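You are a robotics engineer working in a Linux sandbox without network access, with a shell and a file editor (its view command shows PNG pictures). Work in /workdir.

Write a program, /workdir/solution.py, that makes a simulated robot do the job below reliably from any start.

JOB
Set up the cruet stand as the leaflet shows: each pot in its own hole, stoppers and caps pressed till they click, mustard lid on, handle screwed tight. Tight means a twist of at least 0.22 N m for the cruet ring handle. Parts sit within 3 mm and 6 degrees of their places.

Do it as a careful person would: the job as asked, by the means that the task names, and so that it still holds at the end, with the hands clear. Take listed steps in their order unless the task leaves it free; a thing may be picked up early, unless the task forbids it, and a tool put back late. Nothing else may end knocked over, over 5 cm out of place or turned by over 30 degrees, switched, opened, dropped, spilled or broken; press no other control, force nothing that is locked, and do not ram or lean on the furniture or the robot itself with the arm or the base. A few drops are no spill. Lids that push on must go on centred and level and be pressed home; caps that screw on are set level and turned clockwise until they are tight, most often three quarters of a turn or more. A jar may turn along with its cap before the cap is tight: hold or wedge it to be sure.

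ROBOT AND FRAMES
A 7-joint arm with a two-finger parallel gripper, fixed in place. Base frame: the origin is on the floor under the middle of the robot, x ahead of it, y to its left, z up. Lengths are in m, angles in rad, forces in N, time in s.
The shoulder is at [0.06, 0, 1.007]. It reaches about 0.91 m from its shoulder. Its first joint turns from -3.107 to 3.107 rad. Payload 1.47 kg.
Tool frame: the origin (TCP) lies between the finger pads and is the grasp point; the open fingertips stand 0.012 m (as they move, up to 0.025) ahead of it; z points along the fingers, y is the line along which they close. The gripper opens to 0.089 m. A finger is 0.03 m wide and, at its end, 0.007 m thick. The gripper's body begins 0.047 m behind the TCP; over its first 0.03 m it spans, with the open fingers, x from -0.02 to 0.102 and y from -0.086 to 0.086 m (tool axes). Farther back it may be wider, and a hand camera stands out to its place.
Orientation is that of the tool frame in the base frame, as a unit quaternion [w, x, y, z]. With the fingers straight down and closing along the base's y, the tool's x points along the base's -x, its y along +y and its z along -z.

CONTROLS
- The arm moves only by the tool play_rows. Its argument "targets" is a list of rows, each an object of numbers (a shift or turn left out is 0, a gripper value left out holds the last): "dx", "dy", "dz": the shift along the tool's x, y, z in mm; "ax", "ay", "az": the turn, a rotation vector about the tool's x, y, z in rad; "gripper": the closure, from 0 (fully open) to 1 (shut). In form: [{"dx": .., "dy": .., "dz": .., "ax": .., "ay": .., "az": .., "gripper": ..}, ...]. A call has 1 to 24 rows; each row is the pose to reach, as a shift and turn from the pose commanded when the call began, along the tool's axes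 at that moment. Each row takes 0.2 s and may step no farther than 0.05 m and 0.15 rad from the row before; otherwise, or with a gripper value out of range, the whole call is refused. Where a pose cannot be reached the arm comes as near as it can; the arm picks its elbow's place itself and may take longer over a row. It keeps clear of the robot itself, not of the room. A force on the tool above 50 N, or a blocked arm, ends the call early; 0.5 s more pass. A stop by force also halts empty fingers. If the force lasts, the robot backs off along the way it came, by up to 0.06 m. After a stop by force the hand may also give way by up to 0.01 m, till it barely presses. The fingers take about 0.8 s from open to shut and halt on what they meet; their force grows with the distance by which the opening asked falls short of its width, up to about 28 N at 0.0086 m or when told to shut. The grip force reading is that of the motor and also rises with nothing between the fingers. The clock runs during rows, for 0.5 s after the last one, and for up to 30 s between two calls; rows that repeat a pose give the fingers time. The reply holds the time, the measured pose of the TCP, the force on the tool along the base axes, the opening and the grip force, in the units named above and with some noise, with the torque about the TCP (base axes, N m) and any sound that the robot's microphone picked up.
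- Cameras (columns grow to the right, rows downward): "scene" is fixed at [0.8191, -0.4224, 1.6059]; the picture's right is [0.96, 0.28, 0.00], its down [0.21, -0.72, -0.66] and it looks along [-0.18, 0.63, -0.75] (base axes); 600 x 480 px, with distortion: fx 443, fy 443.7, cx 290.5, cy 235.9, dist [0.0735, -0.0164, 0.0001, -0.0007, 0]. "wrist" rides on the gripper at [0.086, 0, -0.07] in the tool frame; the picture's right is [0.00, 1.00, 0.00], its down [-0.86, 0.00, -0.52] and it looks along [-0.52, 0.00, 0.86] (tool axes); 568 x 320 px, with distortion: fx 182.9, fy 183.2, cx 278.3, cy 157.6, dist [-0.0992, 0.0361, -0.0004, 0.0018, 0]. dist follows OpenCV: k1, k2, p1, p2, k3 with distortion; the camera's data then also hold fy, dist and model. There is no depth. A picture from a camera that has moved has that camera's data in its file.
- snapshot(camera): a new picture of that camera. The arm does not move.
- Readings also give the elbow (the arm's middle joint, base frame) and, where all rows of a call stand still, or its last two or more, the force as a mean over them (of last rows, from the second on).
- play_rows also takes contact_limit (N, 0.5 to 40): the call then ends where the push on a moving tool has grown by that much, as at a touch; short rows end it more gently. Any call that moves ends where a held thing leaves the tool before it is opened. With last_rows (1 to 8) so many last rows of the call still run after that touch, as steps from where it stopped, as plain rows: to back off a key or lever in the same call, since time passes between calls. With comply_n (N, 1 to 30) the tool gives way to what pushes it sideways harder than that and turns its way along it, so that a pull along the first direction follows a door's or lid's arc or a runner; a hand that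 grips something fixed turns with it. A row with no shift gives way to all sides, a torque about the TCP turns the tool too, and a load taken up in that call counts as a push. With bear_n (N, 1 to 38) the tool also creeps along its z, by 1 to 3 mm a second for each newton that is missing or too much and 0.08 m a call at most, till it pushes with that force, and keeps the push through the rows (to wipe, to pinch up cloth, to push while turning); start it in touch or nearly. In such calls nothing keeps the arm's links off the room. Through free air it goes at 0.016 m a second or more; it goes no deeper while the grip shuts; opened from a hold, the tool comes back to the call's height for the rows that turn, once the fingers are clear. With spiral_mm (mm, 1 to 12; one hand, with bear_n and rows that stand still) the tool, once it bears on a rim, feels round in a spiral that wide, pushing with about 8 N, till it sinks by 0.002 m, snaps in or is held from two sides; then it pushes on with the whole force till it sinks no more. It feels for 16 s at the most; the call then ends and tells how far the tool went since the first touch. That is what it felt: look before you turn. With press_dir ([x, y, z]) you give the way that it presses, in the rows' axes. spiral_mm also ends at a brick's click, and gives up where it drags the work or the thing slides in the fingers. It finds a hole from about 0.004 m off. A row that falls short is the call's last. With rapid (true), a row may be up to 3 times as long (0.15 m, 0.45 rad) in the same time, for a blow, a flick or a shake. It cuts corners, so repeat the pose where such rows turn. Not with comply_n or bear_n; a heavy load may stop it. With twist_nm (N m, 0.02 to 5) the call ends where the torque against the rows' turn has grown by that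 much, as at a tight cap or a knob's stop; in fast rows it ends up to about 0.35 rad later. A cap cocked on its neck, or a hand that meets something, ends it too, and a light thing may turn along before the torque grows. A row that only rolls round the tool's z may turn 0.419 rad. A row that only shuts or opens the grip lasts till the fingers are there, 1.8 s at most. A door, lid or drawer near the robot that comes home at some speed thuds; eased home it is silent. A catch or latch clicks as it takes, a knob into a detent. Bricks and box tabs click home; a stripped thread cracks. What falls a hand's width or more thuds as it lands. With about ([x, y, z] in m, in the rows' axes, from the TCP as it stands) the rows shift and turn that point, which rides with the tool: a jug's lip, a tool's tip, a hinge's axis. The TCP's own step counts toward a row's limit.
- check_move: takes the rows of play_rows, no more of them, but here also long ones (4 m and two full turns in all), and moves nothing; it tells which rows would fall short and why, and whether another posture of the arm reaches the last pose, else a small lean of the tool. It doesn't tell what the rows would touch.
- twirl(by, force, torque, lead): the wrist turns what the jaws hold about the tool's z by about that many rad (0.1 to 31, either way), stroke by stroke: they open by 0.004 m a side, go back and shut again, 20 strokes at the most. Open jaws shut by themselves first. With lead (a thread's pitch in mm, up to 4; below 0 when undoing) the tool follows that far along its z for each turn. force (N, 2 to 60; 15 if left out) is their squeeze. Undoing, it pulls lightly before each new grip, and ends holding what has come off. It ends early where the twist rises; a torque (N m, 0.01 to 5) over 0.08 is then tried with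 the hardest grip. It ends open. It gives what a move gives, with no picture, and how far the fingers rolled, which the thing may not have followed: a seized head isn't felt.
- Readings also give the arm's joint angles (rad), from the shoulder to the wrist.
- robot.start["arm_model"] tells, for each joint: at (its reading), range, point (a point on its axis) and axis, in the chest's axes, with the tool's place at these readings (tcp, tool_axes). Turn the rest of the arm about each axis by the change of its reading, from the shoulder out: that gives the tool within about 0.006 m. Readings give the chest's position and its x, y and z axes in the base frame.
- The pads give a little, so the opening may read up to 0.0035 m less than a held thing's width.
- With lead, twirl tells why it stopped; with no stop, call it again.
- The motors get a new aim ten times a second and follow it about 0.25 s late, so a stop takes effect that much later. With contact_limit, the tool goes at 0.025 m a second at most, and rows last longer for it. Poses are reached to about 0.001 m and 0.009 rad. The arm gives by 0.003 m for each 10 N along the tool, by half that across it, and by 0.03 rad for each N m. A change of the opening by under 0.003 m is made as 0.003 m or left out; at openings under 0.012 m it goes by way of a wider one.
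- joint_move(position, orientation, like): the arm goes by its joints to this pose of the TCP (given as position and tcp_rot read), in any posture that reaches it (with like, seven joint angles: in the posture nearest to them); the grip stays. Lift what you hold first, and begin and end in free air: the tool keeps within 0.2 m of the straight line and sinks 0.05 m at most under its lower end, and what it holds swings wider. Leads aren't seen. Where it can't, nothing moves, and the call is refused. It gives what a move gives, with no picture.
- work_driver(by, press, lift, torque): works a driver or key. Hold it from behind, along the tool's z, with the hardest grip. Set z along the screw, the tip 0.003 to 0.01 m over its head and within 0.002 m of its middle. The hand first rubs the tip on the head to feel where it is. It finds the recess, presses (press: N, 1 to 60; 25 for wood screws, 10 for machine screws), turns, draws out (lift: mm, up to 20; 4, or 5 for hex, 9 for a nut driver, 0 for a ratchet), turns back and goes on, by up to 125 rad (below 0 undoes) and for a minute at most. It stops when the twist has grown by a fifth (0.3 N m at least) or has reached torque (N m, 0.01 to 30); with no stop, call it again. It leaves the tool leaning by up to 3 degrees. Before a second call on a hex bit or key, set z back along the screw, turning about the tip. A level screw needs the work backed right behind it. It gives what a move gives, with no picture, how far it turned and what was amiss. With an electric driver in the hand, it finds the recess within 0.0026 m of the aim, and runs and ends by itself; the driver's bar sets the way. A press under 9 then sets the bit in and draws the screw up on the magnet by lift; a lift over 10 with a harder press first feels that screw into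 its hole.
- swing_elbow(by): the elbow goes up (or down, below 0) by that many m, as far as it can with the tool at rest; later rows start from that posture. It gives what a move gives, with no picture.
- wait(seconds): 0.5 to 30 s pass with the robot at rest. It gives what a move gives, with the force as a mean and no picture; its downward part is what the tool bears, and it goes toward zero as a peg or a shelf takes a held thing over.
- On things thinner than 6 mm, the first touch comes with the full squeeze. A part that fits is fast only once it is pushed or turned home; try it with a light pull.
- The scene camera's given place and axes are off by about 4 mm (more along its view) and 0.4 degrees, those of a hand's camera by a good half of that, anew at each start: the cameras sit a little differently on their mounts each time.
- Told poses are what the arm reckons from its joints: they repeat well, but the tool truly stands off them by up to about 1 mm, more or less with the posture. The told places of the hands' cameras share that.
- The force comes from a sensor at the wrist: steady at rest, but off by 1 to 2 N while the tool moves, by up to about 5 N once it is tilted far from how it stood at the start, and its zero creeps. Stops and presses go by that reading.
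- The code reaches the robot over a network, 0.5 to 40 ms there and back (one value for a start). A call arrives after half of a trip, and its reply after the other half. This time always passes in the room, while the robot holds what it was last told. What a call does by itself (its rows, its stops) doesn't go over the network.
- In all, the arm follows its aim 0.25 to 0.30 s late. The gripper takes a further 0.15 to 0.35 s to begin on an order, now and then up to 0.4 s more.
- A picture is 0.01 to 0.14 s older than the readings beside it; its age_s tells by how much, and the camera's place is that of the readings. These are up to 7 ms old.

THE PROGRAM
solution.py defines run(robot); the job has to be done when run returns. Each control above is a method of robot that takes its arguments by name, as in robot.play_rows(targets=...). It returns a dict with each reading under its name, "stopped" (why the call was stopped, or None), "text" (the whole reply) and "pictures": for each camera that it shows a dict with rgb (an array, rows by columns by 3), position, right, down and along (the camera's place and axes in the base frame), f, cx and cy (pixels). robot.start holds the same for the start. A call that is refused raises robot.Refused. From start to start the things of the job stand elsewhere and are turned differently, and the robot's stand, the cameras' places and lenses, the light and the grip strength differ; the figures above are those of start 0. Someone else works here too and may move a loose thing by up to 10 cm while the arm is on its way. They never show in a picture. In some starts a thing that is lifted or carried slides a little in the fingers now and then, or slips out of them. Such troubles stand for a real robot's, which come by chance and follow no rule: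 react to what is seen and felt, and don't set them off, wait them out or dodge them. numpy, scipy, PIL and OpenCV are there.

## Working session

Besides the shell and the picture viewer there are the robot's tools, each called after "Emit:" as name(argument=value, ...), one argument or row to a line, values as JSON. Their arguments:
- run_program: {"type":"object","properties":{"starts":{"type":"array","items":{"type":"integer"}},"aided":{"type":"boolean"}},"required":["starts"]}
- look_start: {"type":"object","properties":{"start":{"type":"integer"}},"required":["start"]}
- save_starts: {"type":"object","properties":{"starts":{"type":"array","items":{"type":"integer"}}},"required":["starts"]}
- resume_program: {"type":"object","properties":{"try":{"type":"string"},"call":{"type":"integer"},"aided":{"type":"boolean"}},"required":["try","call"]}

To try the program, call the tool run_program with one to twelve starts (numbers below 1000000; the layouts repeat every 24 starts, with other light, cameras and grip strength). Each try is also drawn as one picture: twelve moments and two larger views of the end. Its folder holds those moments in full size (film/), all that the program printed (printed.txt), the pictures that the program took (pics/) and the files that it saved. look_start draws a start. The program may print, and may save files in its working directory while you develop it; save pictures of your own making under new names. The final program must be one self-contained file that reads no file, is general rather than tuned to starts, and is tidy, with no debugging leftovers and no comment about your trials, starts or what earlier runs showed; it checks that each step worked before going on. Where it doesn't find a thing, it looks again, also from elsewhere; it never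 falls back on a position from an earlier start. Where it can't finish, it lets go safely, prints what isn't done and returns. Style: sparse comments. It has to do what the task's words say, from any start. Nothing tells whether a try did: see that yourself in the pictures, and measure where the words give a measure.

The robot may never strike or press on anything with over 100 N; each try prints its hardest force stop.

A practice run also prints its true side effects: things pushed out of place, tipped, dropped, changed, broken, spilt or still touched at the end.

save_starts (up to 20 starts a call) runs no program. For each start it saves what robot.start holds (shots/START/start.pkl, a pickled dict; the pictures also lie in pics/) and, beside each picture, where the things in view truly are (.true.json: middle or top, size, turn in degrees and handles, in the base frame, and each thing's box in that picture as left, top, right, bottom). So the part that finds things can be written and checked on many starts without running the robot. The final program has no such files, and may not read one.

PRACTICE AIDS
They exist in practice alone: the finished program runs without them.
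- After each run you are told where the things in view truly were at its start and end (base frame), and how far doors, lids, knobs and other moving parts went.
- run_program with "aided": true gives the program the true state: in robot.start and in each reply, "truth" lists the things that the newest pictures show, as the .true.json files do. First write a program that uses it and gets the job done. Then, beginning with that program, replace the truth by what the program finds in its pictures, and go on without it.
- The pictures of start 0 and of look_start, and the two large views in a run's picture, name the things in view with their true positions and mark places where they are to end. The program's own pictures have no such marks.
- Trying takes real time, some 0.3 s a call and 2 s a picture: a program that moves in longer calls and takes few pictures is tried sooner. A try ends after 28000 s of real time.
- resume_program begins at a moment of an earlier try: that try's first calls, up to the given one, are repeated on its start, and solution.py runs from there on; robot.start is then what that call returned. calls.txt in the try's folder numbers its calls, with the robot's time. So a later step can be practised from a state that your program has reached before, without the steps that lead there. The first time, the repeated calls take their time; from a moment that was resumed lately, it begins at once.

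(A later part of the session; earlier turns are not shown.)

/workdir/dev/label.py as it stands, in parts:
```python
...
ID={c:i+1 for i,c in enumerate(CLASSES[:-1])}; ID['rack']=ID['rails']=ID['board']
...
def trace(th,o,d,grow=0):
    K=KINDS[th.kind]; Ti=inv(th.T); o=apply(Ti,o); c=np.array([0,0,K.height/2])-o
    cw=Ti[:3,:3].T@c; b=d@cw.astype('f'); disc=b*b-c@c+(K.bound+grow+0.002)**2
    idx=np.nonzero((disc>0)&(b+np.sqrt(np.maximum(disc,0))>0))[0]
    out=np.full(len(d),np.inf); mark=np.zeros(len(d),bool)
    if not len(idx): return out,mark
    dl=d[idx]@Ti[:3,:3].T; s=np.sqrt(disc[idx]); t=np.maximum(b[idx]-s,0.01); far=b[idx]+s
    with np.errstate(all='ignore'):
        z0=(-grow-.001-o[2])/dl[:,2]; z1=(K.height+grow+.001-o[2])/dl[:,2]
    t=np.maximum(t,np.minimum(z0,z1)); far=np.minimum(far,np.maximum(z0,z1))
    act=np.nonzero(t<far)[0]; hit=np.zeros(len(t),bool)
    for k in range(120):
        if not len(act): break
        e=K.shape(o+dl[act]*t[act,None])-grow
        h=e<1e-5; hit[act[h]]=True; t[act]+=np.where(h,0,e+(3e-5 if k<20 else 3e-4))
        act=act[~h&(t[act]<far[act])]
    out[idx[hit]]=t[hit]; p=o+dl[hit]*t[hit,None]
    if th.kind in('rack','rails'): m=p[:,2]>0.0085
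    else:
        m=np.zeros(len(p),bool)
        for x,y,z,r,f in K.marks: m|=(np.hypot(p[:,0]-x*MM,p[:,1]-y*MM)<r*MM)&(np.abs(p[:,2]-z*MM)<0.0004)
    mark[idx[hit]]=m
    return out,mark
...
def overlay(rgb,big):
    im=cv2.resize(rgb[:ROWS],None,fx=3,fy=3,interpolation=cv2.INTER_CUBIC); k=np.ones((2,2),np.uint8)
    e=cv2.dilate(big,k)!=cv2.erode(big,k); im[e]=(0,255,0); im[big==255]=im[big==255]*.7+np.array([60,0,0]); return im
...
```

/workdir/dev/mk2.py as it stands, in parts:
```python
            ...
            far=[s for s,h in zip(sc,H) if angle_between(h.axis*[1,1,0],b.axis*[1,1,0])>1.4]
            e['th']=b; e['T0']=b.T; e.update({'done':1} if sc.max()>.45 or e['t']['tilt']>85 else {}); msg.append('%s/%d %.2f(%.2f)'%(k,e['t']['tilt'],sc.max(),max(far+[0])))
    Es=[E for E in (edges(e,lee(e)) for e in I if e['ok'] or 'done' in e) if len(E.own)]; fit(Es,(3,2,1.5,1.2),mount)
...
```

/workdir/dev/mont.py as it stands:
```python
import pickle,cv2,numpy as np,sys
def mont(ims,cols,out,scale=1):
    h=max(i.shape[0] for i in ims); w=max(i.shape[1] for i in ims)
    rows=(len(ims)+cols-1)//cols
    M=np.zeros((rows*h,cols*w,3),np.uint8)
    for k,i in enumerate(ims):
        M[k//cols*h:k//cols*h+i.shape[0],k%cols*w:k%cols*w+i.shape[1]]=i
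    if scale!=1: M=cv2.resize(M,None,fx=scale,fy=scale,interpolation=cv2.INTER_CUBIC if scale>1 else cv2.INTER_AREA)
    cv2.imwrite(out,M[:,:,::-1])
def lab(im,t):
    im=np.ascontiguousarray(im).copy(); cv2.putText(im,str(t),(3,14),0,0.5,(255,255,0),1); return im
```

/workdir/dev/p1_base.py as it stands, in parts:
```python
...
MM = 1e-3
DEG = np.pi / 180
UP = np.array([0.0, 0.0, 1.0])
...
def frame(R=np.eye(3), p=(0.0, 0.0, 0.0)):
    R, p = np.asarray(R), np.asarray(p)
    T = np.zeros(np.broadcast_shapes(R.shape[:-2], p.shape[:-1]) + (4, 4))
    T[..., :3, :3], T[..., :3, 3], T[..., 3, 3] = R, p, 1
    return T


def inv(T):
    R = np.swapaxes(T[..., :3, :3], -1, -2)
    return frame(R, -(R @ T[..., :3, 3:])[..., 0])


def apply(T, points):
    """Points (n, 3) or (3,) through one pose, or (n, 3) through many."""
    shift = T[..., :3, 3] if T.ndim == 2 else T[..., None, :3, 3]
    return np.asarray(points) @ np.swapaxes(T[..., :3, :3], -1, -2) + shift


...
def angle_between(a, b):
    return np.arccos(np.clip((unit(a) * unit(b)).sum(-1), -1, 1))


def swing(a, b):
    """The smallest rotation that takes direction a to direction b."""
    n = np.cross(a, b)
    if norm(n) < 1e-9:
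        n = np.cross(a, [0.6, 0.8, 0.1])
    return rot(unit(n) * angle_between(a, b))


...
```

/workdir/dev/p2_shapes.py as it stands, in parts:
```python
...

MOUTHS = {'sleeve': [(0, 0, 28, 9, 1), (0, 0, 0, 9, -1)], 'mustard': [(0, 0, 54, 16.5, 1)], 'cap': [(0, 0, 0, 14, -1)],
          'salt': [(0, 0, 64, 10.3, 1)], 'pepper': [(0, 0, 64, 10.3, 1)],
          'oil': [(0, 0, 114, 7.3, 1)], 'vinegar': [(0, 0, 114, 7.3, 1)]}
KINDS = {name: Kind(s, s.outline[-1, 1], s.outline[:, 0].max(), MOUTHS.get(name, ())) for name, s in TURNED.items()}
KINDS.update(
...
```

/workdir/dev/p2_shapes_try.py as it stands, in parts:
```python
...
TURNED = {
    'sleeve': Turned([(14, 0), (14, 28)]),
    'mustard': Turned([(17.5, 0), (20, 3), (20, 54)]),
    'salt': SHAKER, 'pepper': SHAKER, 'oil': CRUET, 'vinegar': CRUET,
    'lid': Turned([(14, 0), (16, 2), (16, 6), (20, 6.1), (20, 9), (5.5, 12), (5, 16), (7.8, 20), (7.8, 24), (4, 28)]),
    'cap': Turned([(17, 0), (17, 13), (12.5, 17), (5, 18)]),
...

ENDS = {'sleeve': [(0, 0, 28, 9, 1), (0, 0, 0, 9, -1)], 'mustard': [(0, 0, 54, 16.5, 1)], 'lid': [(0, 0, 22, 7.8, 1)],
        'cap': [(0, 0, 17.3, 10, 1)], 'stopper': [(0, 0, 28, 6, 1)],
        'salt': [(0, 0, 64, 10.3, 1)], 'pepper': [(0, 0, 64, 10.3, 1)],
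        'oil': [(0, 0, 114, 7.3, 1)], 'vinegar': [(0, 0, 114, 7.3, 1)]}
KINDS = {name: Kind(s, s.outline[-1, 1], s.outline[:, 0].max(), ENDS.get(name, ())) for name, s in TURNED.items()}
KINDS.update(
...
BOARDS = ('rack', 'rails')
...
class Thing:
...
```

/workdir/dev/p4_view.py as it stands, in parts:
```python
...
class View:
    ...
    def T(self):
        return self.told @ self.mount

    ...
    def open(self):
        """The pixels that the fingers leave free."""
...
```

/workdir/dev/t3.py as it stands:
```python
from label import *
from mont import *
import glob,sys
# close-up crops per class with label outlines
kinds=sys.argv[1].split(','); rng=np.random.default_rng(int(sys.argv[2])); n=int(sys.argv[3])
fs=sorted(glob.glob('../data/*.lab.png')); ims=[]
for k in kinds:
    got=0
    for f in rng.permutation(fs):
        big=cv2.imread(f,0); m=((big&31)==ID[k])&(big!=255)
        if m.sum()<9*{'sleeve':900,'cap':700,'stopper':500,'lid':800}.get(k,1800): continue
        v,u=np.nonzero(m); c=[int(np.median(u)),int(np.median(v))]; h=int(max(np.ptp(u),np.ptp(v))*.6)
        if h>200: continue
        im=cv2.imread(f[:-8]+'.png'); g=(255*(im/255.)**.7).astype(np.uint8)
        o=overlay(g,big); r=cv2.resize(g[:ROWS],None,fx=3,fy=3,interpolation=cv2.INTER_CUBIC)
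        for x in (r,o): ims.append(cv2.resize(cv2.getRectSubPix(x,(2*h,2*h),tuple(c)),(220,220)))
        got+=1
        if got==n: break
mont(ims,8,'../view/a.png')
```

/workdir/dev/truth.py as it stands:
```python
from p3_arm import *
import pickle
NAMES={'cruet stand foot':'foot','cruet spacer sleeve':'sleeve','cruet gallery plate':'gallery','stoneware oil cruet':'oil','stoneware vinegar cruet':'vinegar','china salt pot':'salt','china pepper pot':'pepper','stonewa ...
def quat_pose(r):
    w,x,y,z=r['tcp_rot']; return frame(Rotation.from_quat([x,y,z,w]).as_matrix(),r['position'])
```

View /workdir/view/a.png

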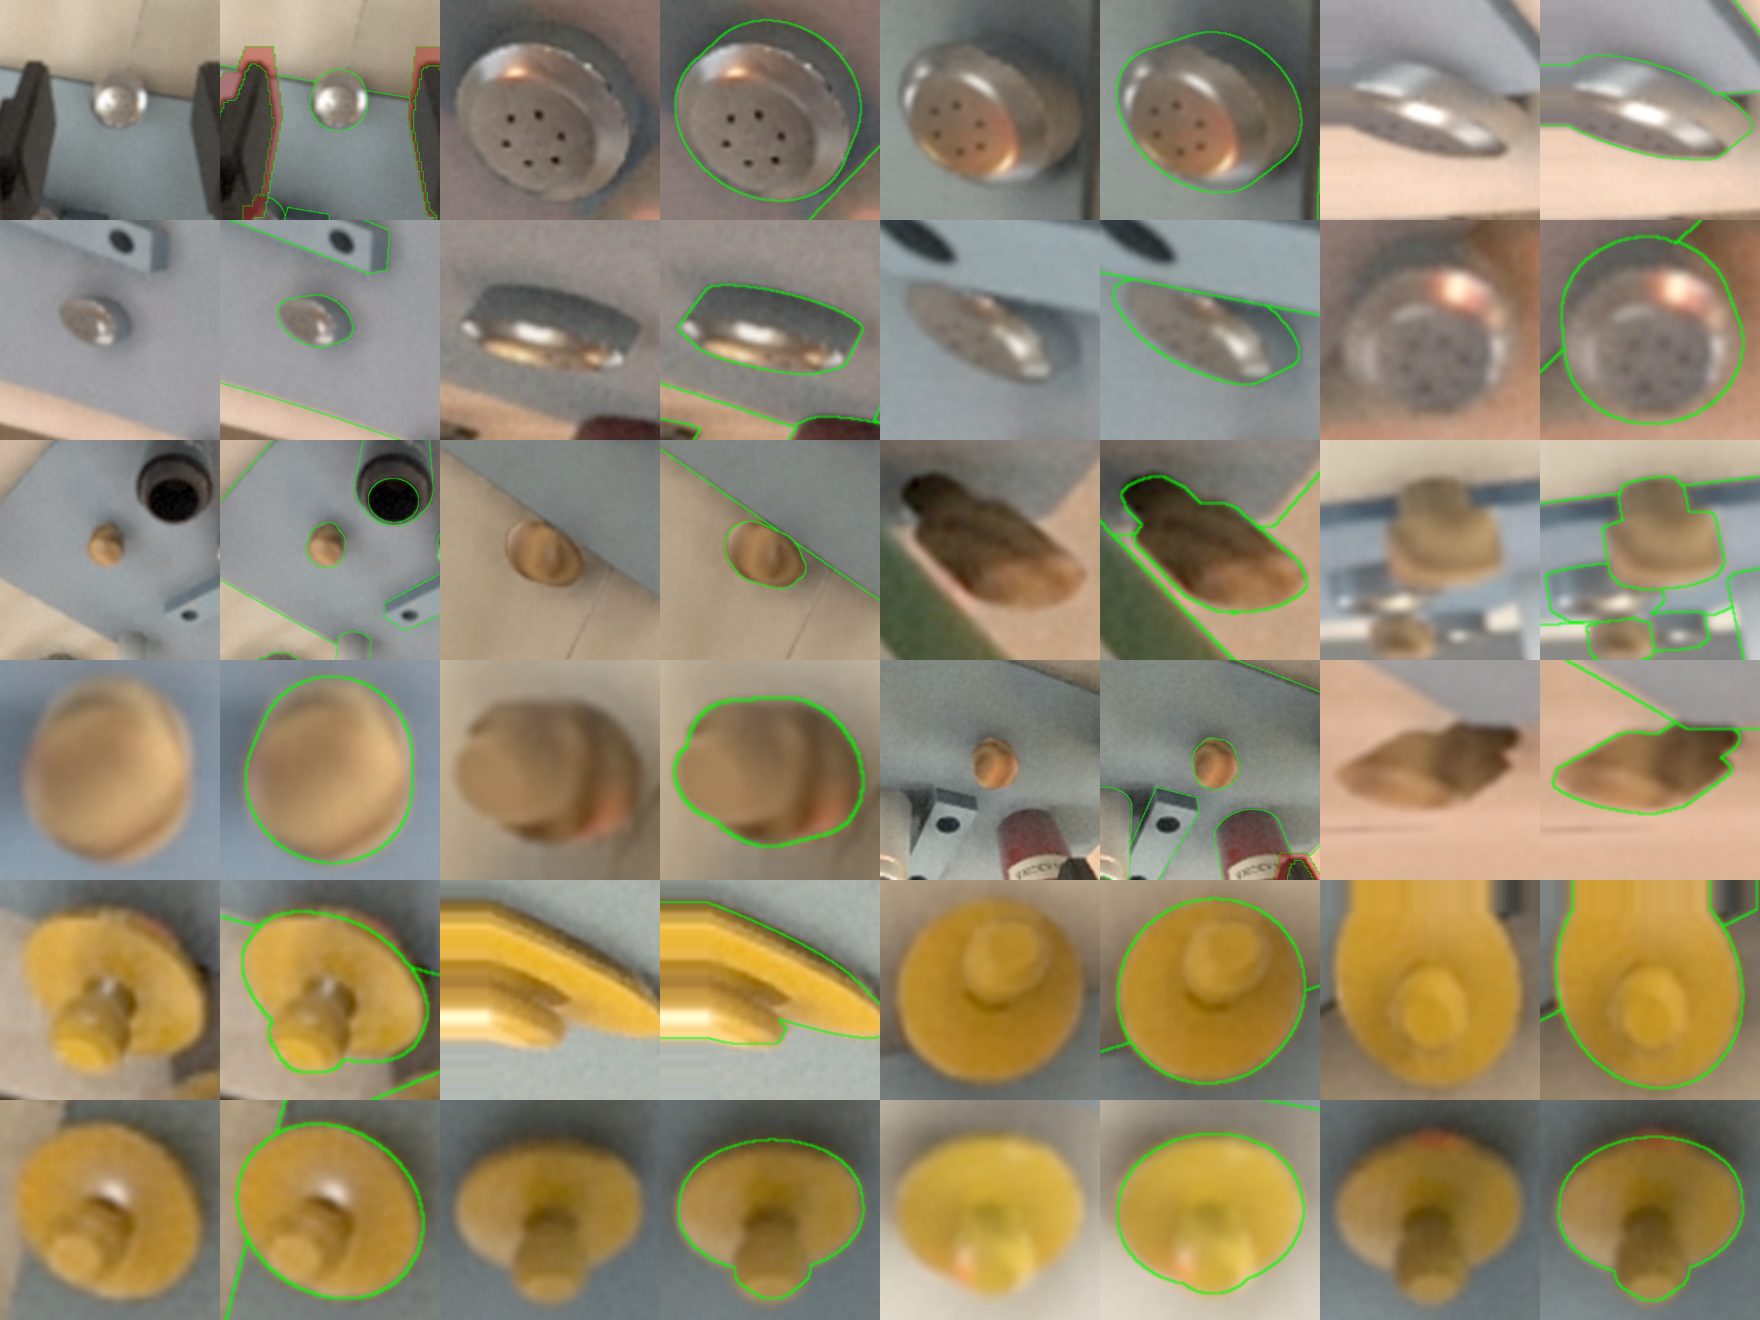

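```bash
cd /workdir/dev; rm p2_shapes_try.py; python3 - <<'E'
s=open('p2_shapes.py').read()
s=s.replace("""MOUTHS = {'sleeve': [(0, 0, 28, 9, 1), (0, 0, 0, 9, -1)], 'mustard': [(0, 0, 54, 16.5, 1)], 'cap': [(0, 0, 0, 14, -1)],
          'salt': [(0, 0, 64, 10.3, 1)], 'pepper': [(0, 0, 64, 10.3, 1)],
          'oil': [(0, 0, 114, 7.3, 1)], 'vinegar': [(0, 0, 114, 7.3, 1)]}""","""ENDS = {'sleeve': [(0, 0, 28, 9, 1), (0, 0, 0, 9, -1)], 'mustard': [(0, 0, 54, 16.5, 1)], 'lid': [(0, 0, 22, 7.8, 1)],
        'cap': [(0, 0, 17.3, 9, 1), (0, 0, 0, 14, -1)], 'stopper': [(0, 0, 27, 9, 1), (0, 0, 0, 5.7, -1)],
        'salt': [(0, 0, 64, 10.3, 1)], 'pepper': [(0, 0, 64, 10.3, 1)],
        'oil': [(0, 0, 114, 7.3, 1)], 'vinegar': [(0, 0, 114, 7.3, 1)]}""").replace("MOUTHS.get","ENDS.get")
open('p2_shapes.py','w').write(s)
s=open('label.py').read()
s=s.replace("""        for x,y,z,r,f in K.marks: m|=(np.hypot(p[:,0]-x*MM,p[:,1]-y*MM)<r*MM)&(np.abs(p[:,2]-z*MM)<0.0004)
""","""        dh=dl[hit]
        for x,y,z,r,f in K.marks:
            with np.errstate(all='ignore'): s=(z*MM-p[:,2])/dh[:,2]; c=p+dh*s[:,None]
            m|=(np.hypot(c[:,0]-x*MM,c[:,1]-y*MM)<r*MM)&(np.abs(s)<(0.002 if th.kind=='foot' else 0.012))&(dh[:,2]*f<0)
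""")
open('label.py','w').write(s)
s=open('mk2.py').read()
s=s.replace("""            e['th']=b; e['T0']=b.T;""","""            if k in TURNED and 5<e['t']['tilt']<40:
                best=None
                for o in I:
                    if o['th'].kind in BOARDS:
                        l=apply(inv(o['th'].T),b.middle); gap=np.abs(l[:2])-[.135,.14]; j=gap.argmax()
                        if abs(gap[j])<.03 and (best is None or abs(gap[j])<best[0]): best=(abs(gap[j]),o['th'].T[:3,j]*np.sign(l[j]))
                if best is not None:
                    tl=e['t']['tilt']*DEG; a=best[1]*np.sin(tl)+UP*np.cos(tl); msg.append('az%.0f'%(angle_between(a*[1,1,0],b.axis*[1,1,0])/DEG))
                    if angle_between(a*[1,1,0],b.axis*[1,1,0])<.8: b=Thing(k,frame(swing(UP,a),b.middle-a*KINDS[k].height/2))
            e['th']=b; e['T0']=b.T;""")
open('mk2.py','w').write(s)
E
export OPENBLAS_NUM_THREADS=1; (python3 mk2.py ../nets/n3.pkl 0 own > /tmp/m0.log 2>&1 & python3 mk2.py ../nets/n3.pkl 1 own > /tmp/m1.log 2>&1; wait); cat /tmp/m0.log /tmp/m1.log | cut -c1-330; python3 t3.py cap,stopper,lid 2 8
```

```text
011_start15 [-1.4 -0.1 -3.6] [-3.1 -1.9 -3.9] med 0.46 sleeve/90 0.68(0.68) gallery/4 0.90(0.78) stopper/92 0.76(0.63) handle/98 0.66(0.00)
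011_start7 [-0.9 -2.3 -1. ] [-1.2  0.1 -2.4] med 0.40 az8 mustard/18 0.91(0.65)
012_start242 [ 2.6  0.8 -0.6] [-4.7  2.7 -0.6] med 0.36 oil/90 0.91(0.64) pepper/90 0.78(0.71)
012_start249 [0.9 0.2 0.1] [-2.6  3.5 -2. ] med 0.35 vinegar/90 0.93(0.63) az2 mustard/19 0.92(0.64)
012_start254 [-0.7  0.7 -3.2] [-2.6  2.6 -0.8] med 0.40 mustard/90 0.88(0.66) az4 cap/18 0.69(0.64)
012_start257 [-2.2  0.7 -6. ] [-5.3  4.4  3.6] med 0.39 salt/57 0.60(0.40) az1 lid/25 0.74(0.61)
012_start259 [ 0.9 -0.4 -1.9] [0.7 0.8 4.1] med 0.44 vinegar/90 0.92(0.64) salt/62 0.40(0.29) az2 lid/25 0.75(0.63) handle/90 0.71(0.00)
012_start262 [ 0.5 -0.8  2.1] [-1.8  4.   1.6] med 0.40 gallery/4 0.90(0.76) mustard/90 0.70(0.60) az16 cap/26 0.72(0.64)
011_start3 [ 2.   1.8 -1.3] [-8.7  4.8  2.3] med 0.40 gallery/4 0.90(0.80) vinegar/90 0.91(0.62) az16 cap/22 0.68(0.62)
012_start240 [-0.1 -1.2  3.1] [-2.3  0.3  1.6] med 0.34 az12 sleeve/20 0.79(0.66) oil/90 0.93(0.65) vinegar/90 0.92(0.66) salt/90 0.83(0.77) az7 cap/19 0.65(0.64)
012_start248 [-2.5 -1.5 -2.6] [-0.3 -1.2 -3.1] med 0.35 vinegar/90 0.92(0.63) salt/90 0.83(0.77) pepper/90 0.84(0.78) az1 mustard/16 0.91(0.65) az14 cap/23 0.69(0.64)
012_start252 [ 1.   1.1 -0.4] [5.4 2.  1.9] med 0.32 az38 sleeve/23 0.75(0.59) gallery/4 0.93(0.79) oil/90 0.90(0.59) vinegar/90 0.93(0.70) pepper/90 0.87(0.83) az3 cap/22 0.67(0.63)
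012_start256 [-1.   0.4  1.4] [-5.2  7.  -0.8] med 0.38 pepper/64 0.83(0.51) az4 cap/25 0.72(0.62) handle/90 0.72(0.00)
012_start258 [ 0.1 -1.3 -0.8] [ 1.6  0.7 -0.2] med 0.38 oil/90 0.90(0.63) vinegar/90 0.90(0.63) az4 mustard/17 0.93(0.63) stopper/92 0.82(0.64)
012_start261 [0.6 0.7 0.2] [-3.  -1.5  2.6] med 0.38 sleeve/90 0.33(0.33) gallery/4 0.91(0.82) vinegar/90 0.93(0.64) salt/90 0.88(0.84) az18 cap/18 0.70(0.66)
```

View /workdir/view/a.png

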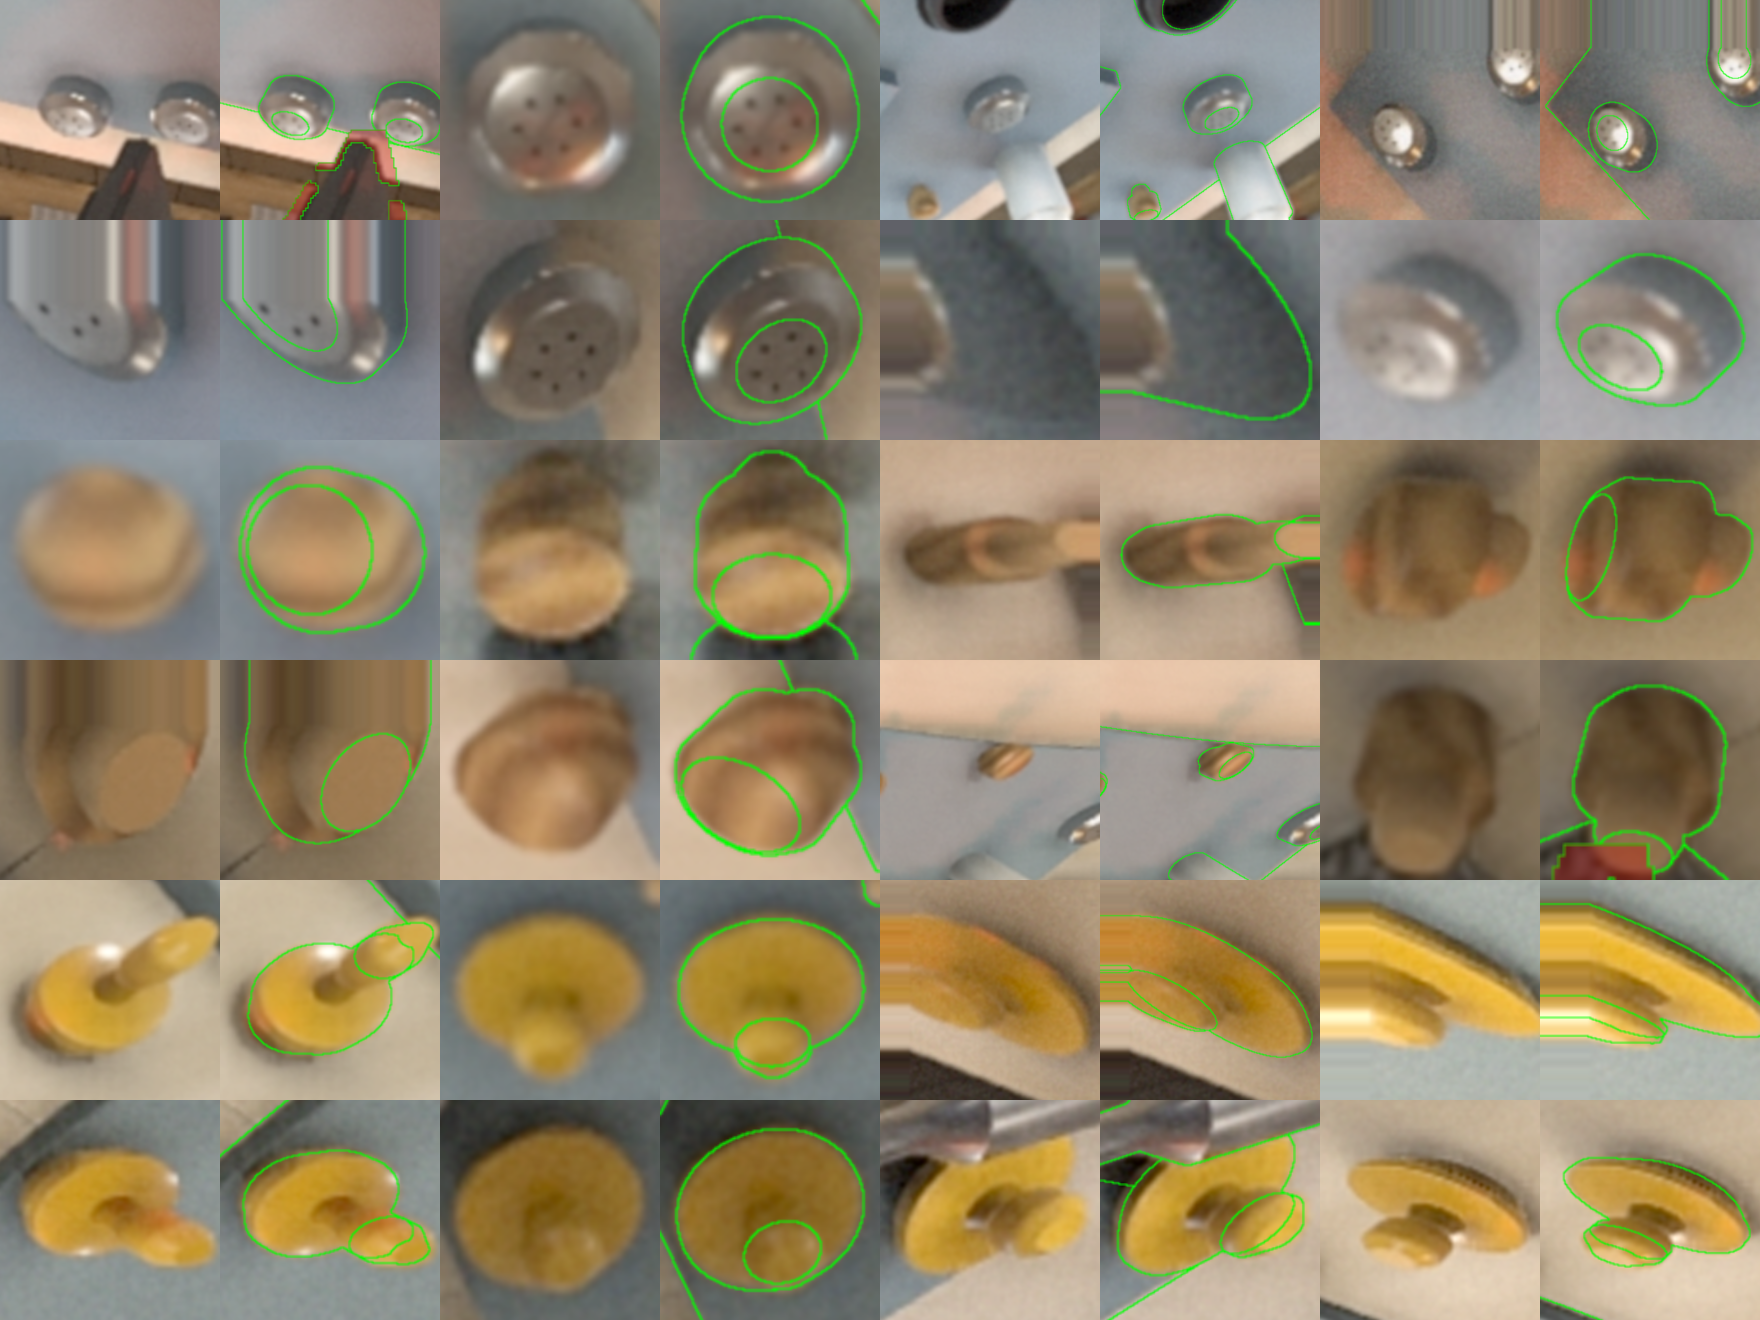

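```bash
cd /workdir/dev; cat > t5.py <<'E'
from label import *
from mont import *
import glob,sys
pat,k=sys.argv[1],sys.argv[2]; ims=[]
L=[]
for f in sorted(glob.glob('../data/'+pat+'*.lab.png')):
    big=cv2.imread(f,0); m=((big&31)==ID[k])&(big!=255); L.append((-m.sum(),f))
for s,f in sorted(L)[:12]:
    big=cv2.imread(f,0); m=((big&31)==ID[k])&(big!=255)
    v,u=np.nonzero(m); c=[int(np.median(u)),int(np.median(v))]; h=int(max(np.ptp(u),np.ptp(v))*.8)
    im=cv2.imread(f[:-8]+'.png'); g=(255*(im/255.)**.7).astype(np.uint8)
    ims.append(cv2.resize(cv2.getRectSubPix(overlay(g,big),(2*h,2*h),tuple(c)),(200,200)))
mont(ims,6,'../view/a.png')
E
python3 t5.py 012_start261 sleeve; python3 - <<'E'
import pickle
F=pickle.load(open('/workdir/runs/012_start261/fitted.pkl','rb'))
for e in F['I']:
    if e['k']=='sleeve': print(e['t'],e['idx'][0],e['idx'][-1],e['T'].round(3))
E
```

```text
{'name': 'cruet spacer sleeve', 'centre': [0.536, -0.113, 0.753], 'size': [0.028, 0.028, 0.028], 'yaw': -51.0, 'tilt': 90, 'foot_top_z': [0.735, 0.771]} 0 64 [[ 0.124  0.613  0.78   0.526]
 [-0.169 -0.761  0.626 -0.122]
 [ 0.978 -0.209  0.009  0.752]
 [ 0.     0.     0.     1.   ]]
```

View /workdir/view/a.png

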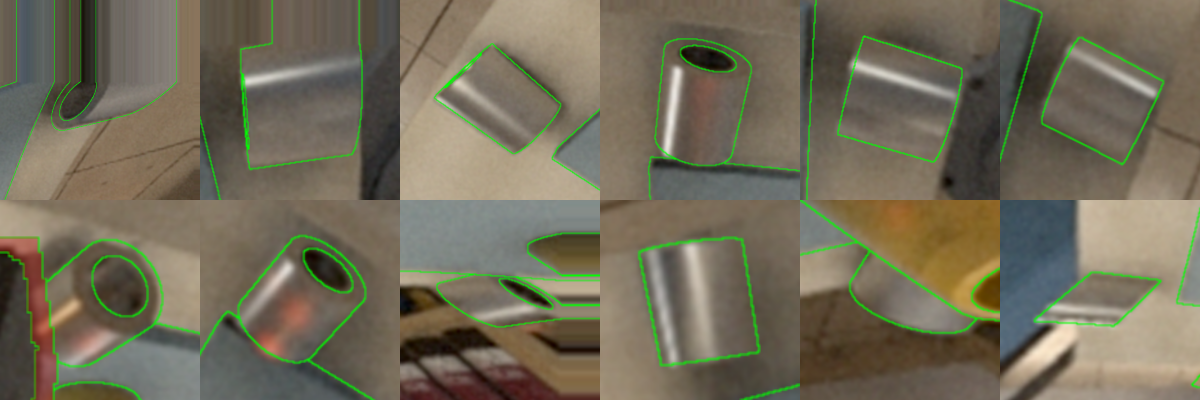

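```bash
cd /workdir/dev
nohup python3 train.py ../nets/n4.pkl 16000 0.0015 2 ../nets/n3.pkl > ../nets/n4.log 2>&1 &
sleep 1; python3 - <<'E'
import pickle,numpy as np
s=pickle.load(open('/workdir/shots/0/start.pkl','rb'))
print(s.keys()); print(s['text'][:600]); 
for k,p in s['pictures'].items(): print(k,{a:(b if a!='rgb' else b.shape) for a,b in p.items()})
E
cat /workdir/runs/017*/log.txt 2>/dev/null | head -40; ls /workdir/runs
```

```text
dict_keys(['stopped', 'text', 'clock', 'position', 'tcp_rot', 'ft_force', 'moment', 'gripper_width', 'grasp_force', 'joint angles', 'elbow', 'chest position', 'chest axes', 'pictures', 'arm_model'])
clock: 0.0
position: [0.4596, -0.0561, 0.9905]
tcp_rot: [0.0, 0.0, 1.0, 0.0]
ft_force: [0.0, 0.0, 0.0]
moment: [0.0, 0.0, 0.0]
gripper_width: 0.0888
grasp_force: 0.1
joint angles: [-1.67, -0.904, 1.136, 2.155, 0.796, 1.504, 2.332]
elbow: [0.129, 0.2112, 1.2057]
chest position: [-0.0001, -0.0001, 1.007]
chest axes: [[1.0, -0.0002, 0.0], [0.0002, 1.0, 0.0], [0.0, 0.0, 1.0]]
scene {'position': array([ 0.8191, -0.4224,  1.6059]), 'right': array([0.9607, 0.2776, 0.    ]), 'down': array([ 0.2089, -0.7229, -0.6586]), 'along': array([-0.1828,  0.6327, -0.7525]), 'f': 443.0, 'cx': 290.5, 'cy': 235.9, 'fy': 443.7, 'dist': array([ 0.0735, -0.0164,  0.0001, -0.0007,  0.    ]), 'model': 'radial', 'age_s': 0.112, 'rgb': (480, 600, 3)}
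wrist {'position': array([ 0.3735, -0.0568,  1.0616]), 'right': array([-7.e-04,  1.e+00,  0.e+00]), 'down': array([8.56e-01, 5.00e-04, 5.17e-01]), 'along': array([ 5.17e-01,  4.00e-04, -8.56e-01]), 'f': 182.9, 'cx': 278.3, 'cy': 157.6, 'fy': 183.2, 'dist': array([-0.0992,  0.0361, -0.0004,  0.0018,  0.    ]), 'model': 'radial', 'age_s': 0.099, 'rgb': (320, 568, 3)}
0 [-0.01, 0.0, -0.8] 0.632 [('handle', [0.472, 0.248, 0.888], -10.0, 0, [0.825, 0.95]), ('gallery', [0.471, 0.247, 0.805], -42.0, 0, [0.79, 0.82]), ('foot', [0.472, 0.248, 0.789], -43.0, 0, [0.74, 0.838])]
    . 110.3 play_rows {'bear_n': 6, 'twist_nm': 0.3, 'n': 11, 'to': [2.2]} [0.4728, 0.2493, 0.9427] [-0.5, -1.3, 5.7] 0.008
6 [-0.1, 0.18, 0.03] 2.808 [('handle', [0.472, 0.248, 0.887], -130.0, 0, [0.825, 0.95]), ('gallery', [0.471, 0.247, 0.805], -42.0, 0, [0.79, 0.82]), ('foot', [0.472, 0.248, 0.789], -43.0, 0, [0.74, 0.838])]
    . 111.9 play_rows {'n': 1, 'to': [0.662]} [0.4729, 0.2493, 0.9427] [0.0, -0.1, -0.3] 0.0304
    . 112.7 play_rows {'n': 1, 'to': [0.1, 0.1, -1.3, 0.0, 0.0, 0.0]} [0.4717, 0.249, 0.9401] [-0.1, 0.3, 0.0] 0.0304
    . 116.2 play_rows {'n': 14, 'to': [-1.0, -0.7, -3.9, -0.0, 0.0, -1.571]} [0.4727, 0.2486, 0.9442] [-1.6, -0.5, 0.8] 0.0308
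    . 119.6 play_rows {'n': 14, 'to': [-0.4, -0.6, 0.2, -0.001, 0.004, -1.572]} [0.473, 0.2495, 0.9437] [-0.2, 0.2, 0.0] 0.0304
    . 121.0 play_rows {'n': 1, 'to': [1.0]} [0.473, 0.2494, 0.9437] [-0.4, 0.5, 0.0] 0.008
back [-0.04, -0.03, 0.0] -0.328 [('handle', [0.472, 0.248, 0.888], 50.0, 0, [0.825, 0.95]), ('gallery', [0.471, 0.247, 0.805], -42.0, 0, [0.79, 0.82]), ('foot', [0.472, 0.248, 0.789], -43.0, 0, [0.74, 0.838])]
    . 124.8 play_rows {'bear_n': 12, 'twist_nm': 0.3, 'n': 16, 'to': [3.2]} [0.4714, 0.2476, 0.943] [-8.9, -5.3, 12.6] 0.008
12 [-0.32, 0.16, 0.04] 2.866 [('handle', [0.472, 0.249, 0.887], -133.0, 0, [0.824, 0.95]), ('gallery', [0.471, 0.248, 0.805], -42.0, 0, [0.79, 0.82]), ('foot', [0.472, 0.248, 0.789], -43.0, 0, [0.74, 0.838])]
    . 126.5 play_rows {'n': 1, 'to': [0.662]} [0.4725, 0.248, 0.9428] [-0.6, 0.3, 0.5] 0.0304
    . 127.3 play_rows {'n': 1, 'to': [1.0, 0.5, -1.2, 0.0, 0.0, 0.0]} [0.4721, 0.2493, 0.9376] [0.1, 0.6, 0.7] 0.0304
    . 130.7 play_rows {'n': 14, 'to': [1.7, -0.7, -6.4, 0.0, 0.0, -1.571]} [0.4712, 0.2474, 0.9443] [1.4, 1.8, 0.0] 0.0308
    . 134.0 play_rows {'n': 14, 'to': [0.0, -0.3, 0.3, -0.003, -0.007, -1.575]} [0.471, 0.2474, 0.9443] [-1.0, 1.8, 0.3] 0.0308
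    . 135.4 play_rows {'n': 1, 'to': [1.0]} [0.4711, 0.2472, 0.9443] [-0.1, -0.2, 0.3] 0.008
back [-0.09, -0.01, 0.0] -0.274 [('handle', [0.472, 0.249, 0.888], 47.0, 0, [0.825, 0.951]), ('gallery', [0.471, 0.248, 0.805], -42.0, 0, [0.79, 0.82]), ('foot', [0.472, 0.248, 0.789], -43.0, 0, [0.74, 0.838])]
    . 139.2 play_rows {'bear_n': 20, 'twist_nm': 0.3, 'n': 16, 'to': [3.2]} [0.4734, 0.2493, 0.9433] [-3.8, -1.7, 19.1] 0.008
20 [-0.12, -0.02, 0.03] 2.922 [('handle', [0.472, 0.249, 0.887], -136.0, 0, [0.824, 0.95]), ('gallery', [0.471, 0.248, 0.805], -42.0, 0, [0.79, 0.82]), ('foot', [0.472, 0.248, 0.789], -43.0, 0, [0.74, 0.838])]
    . 141.4 play_rows {'n': 1, 'to': [0.662]} [0.4733, 0.2493, 0.9433] [-0.5, 0.4, 0.0] 0.0304
    . 142.2 play_rows {'n': 1, 'to': [-0.1, -0.1, -0.7, 0.0, 0.0, 0.0]} [0.4715, 0.2476, 0.9309] [-0.4, 0.4, -0.2] 0.0304
    . 145.5 play_rows {'n': 14, 'to': [-2.5, -0.1, -13.1, 0.012, -0.005, -1.571]} [0.4727, 0.2491, 0.9434] [-1.4, -0.7, -0.7] 0.0308
    . 148.9 play_rows {'n': 14, 'to': [0.3, -0.6, -0.6, 0.001, 0.005, -1.574]} [0.4744, 0.2491, 0.9448] [0.5, -0.4, 0.2] 0.0308
    . 150.2 play_rows {'n': 1, 'to': [1.0]} [0.4738, 0.2491, 0.945] [-0.6, 0.7, 0.0] 0.008
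back [0.04, -0.02, -0.01] -0.218 [('handle', [0.472, 0.248, 0.888], 44.0, 0, [0.825, 0.951]), ('gallery', [0.471, 0.248, 0.805], -42.0, 0, [0.79, 0.82]), ('foot', [0.472, 0.248, 0.789], -43.0, 0, [0.74, 0.838])]
003_start2
004_start2
005_start2
006_start2
007_start2
008_start1
008_start121
008_start25
008_start49
008_start73
008_start97
009_start1
009_start2
009_start25
009_start49
010_start0
010_start15
010_start3
010_start7
011_start0
011_start15
011_start3
011_start7
012_start240
012_start242
012_start248
012_start249
012_start252
012_start254
012_start256
012_start257
012_start258
012_start259
012_start261
012_start262
013_start25
014_start25
015_start1
015_start73
016_start1
017_start1
018_start1
019_start1
```

```bash
cd /workdir/dev; python3 - <<'E'
import cv2,pickle,numpy as np
ims=[pickle.load(open(f'../shots/{i}/start.pkl','rb'))['pictures']['scene']['rgb'][80:,60:,::-1] for i in (7,10,12,14,16,17,18,19,23)]
ims=[cv2.resize(i,(540,400)) for i in ims]
cv2.imwrite('../view/a.png',np.vstack([np.hstack(ims[i:i+3]) for i in (0,3,6)]))
E
```

```text
(no output)
```

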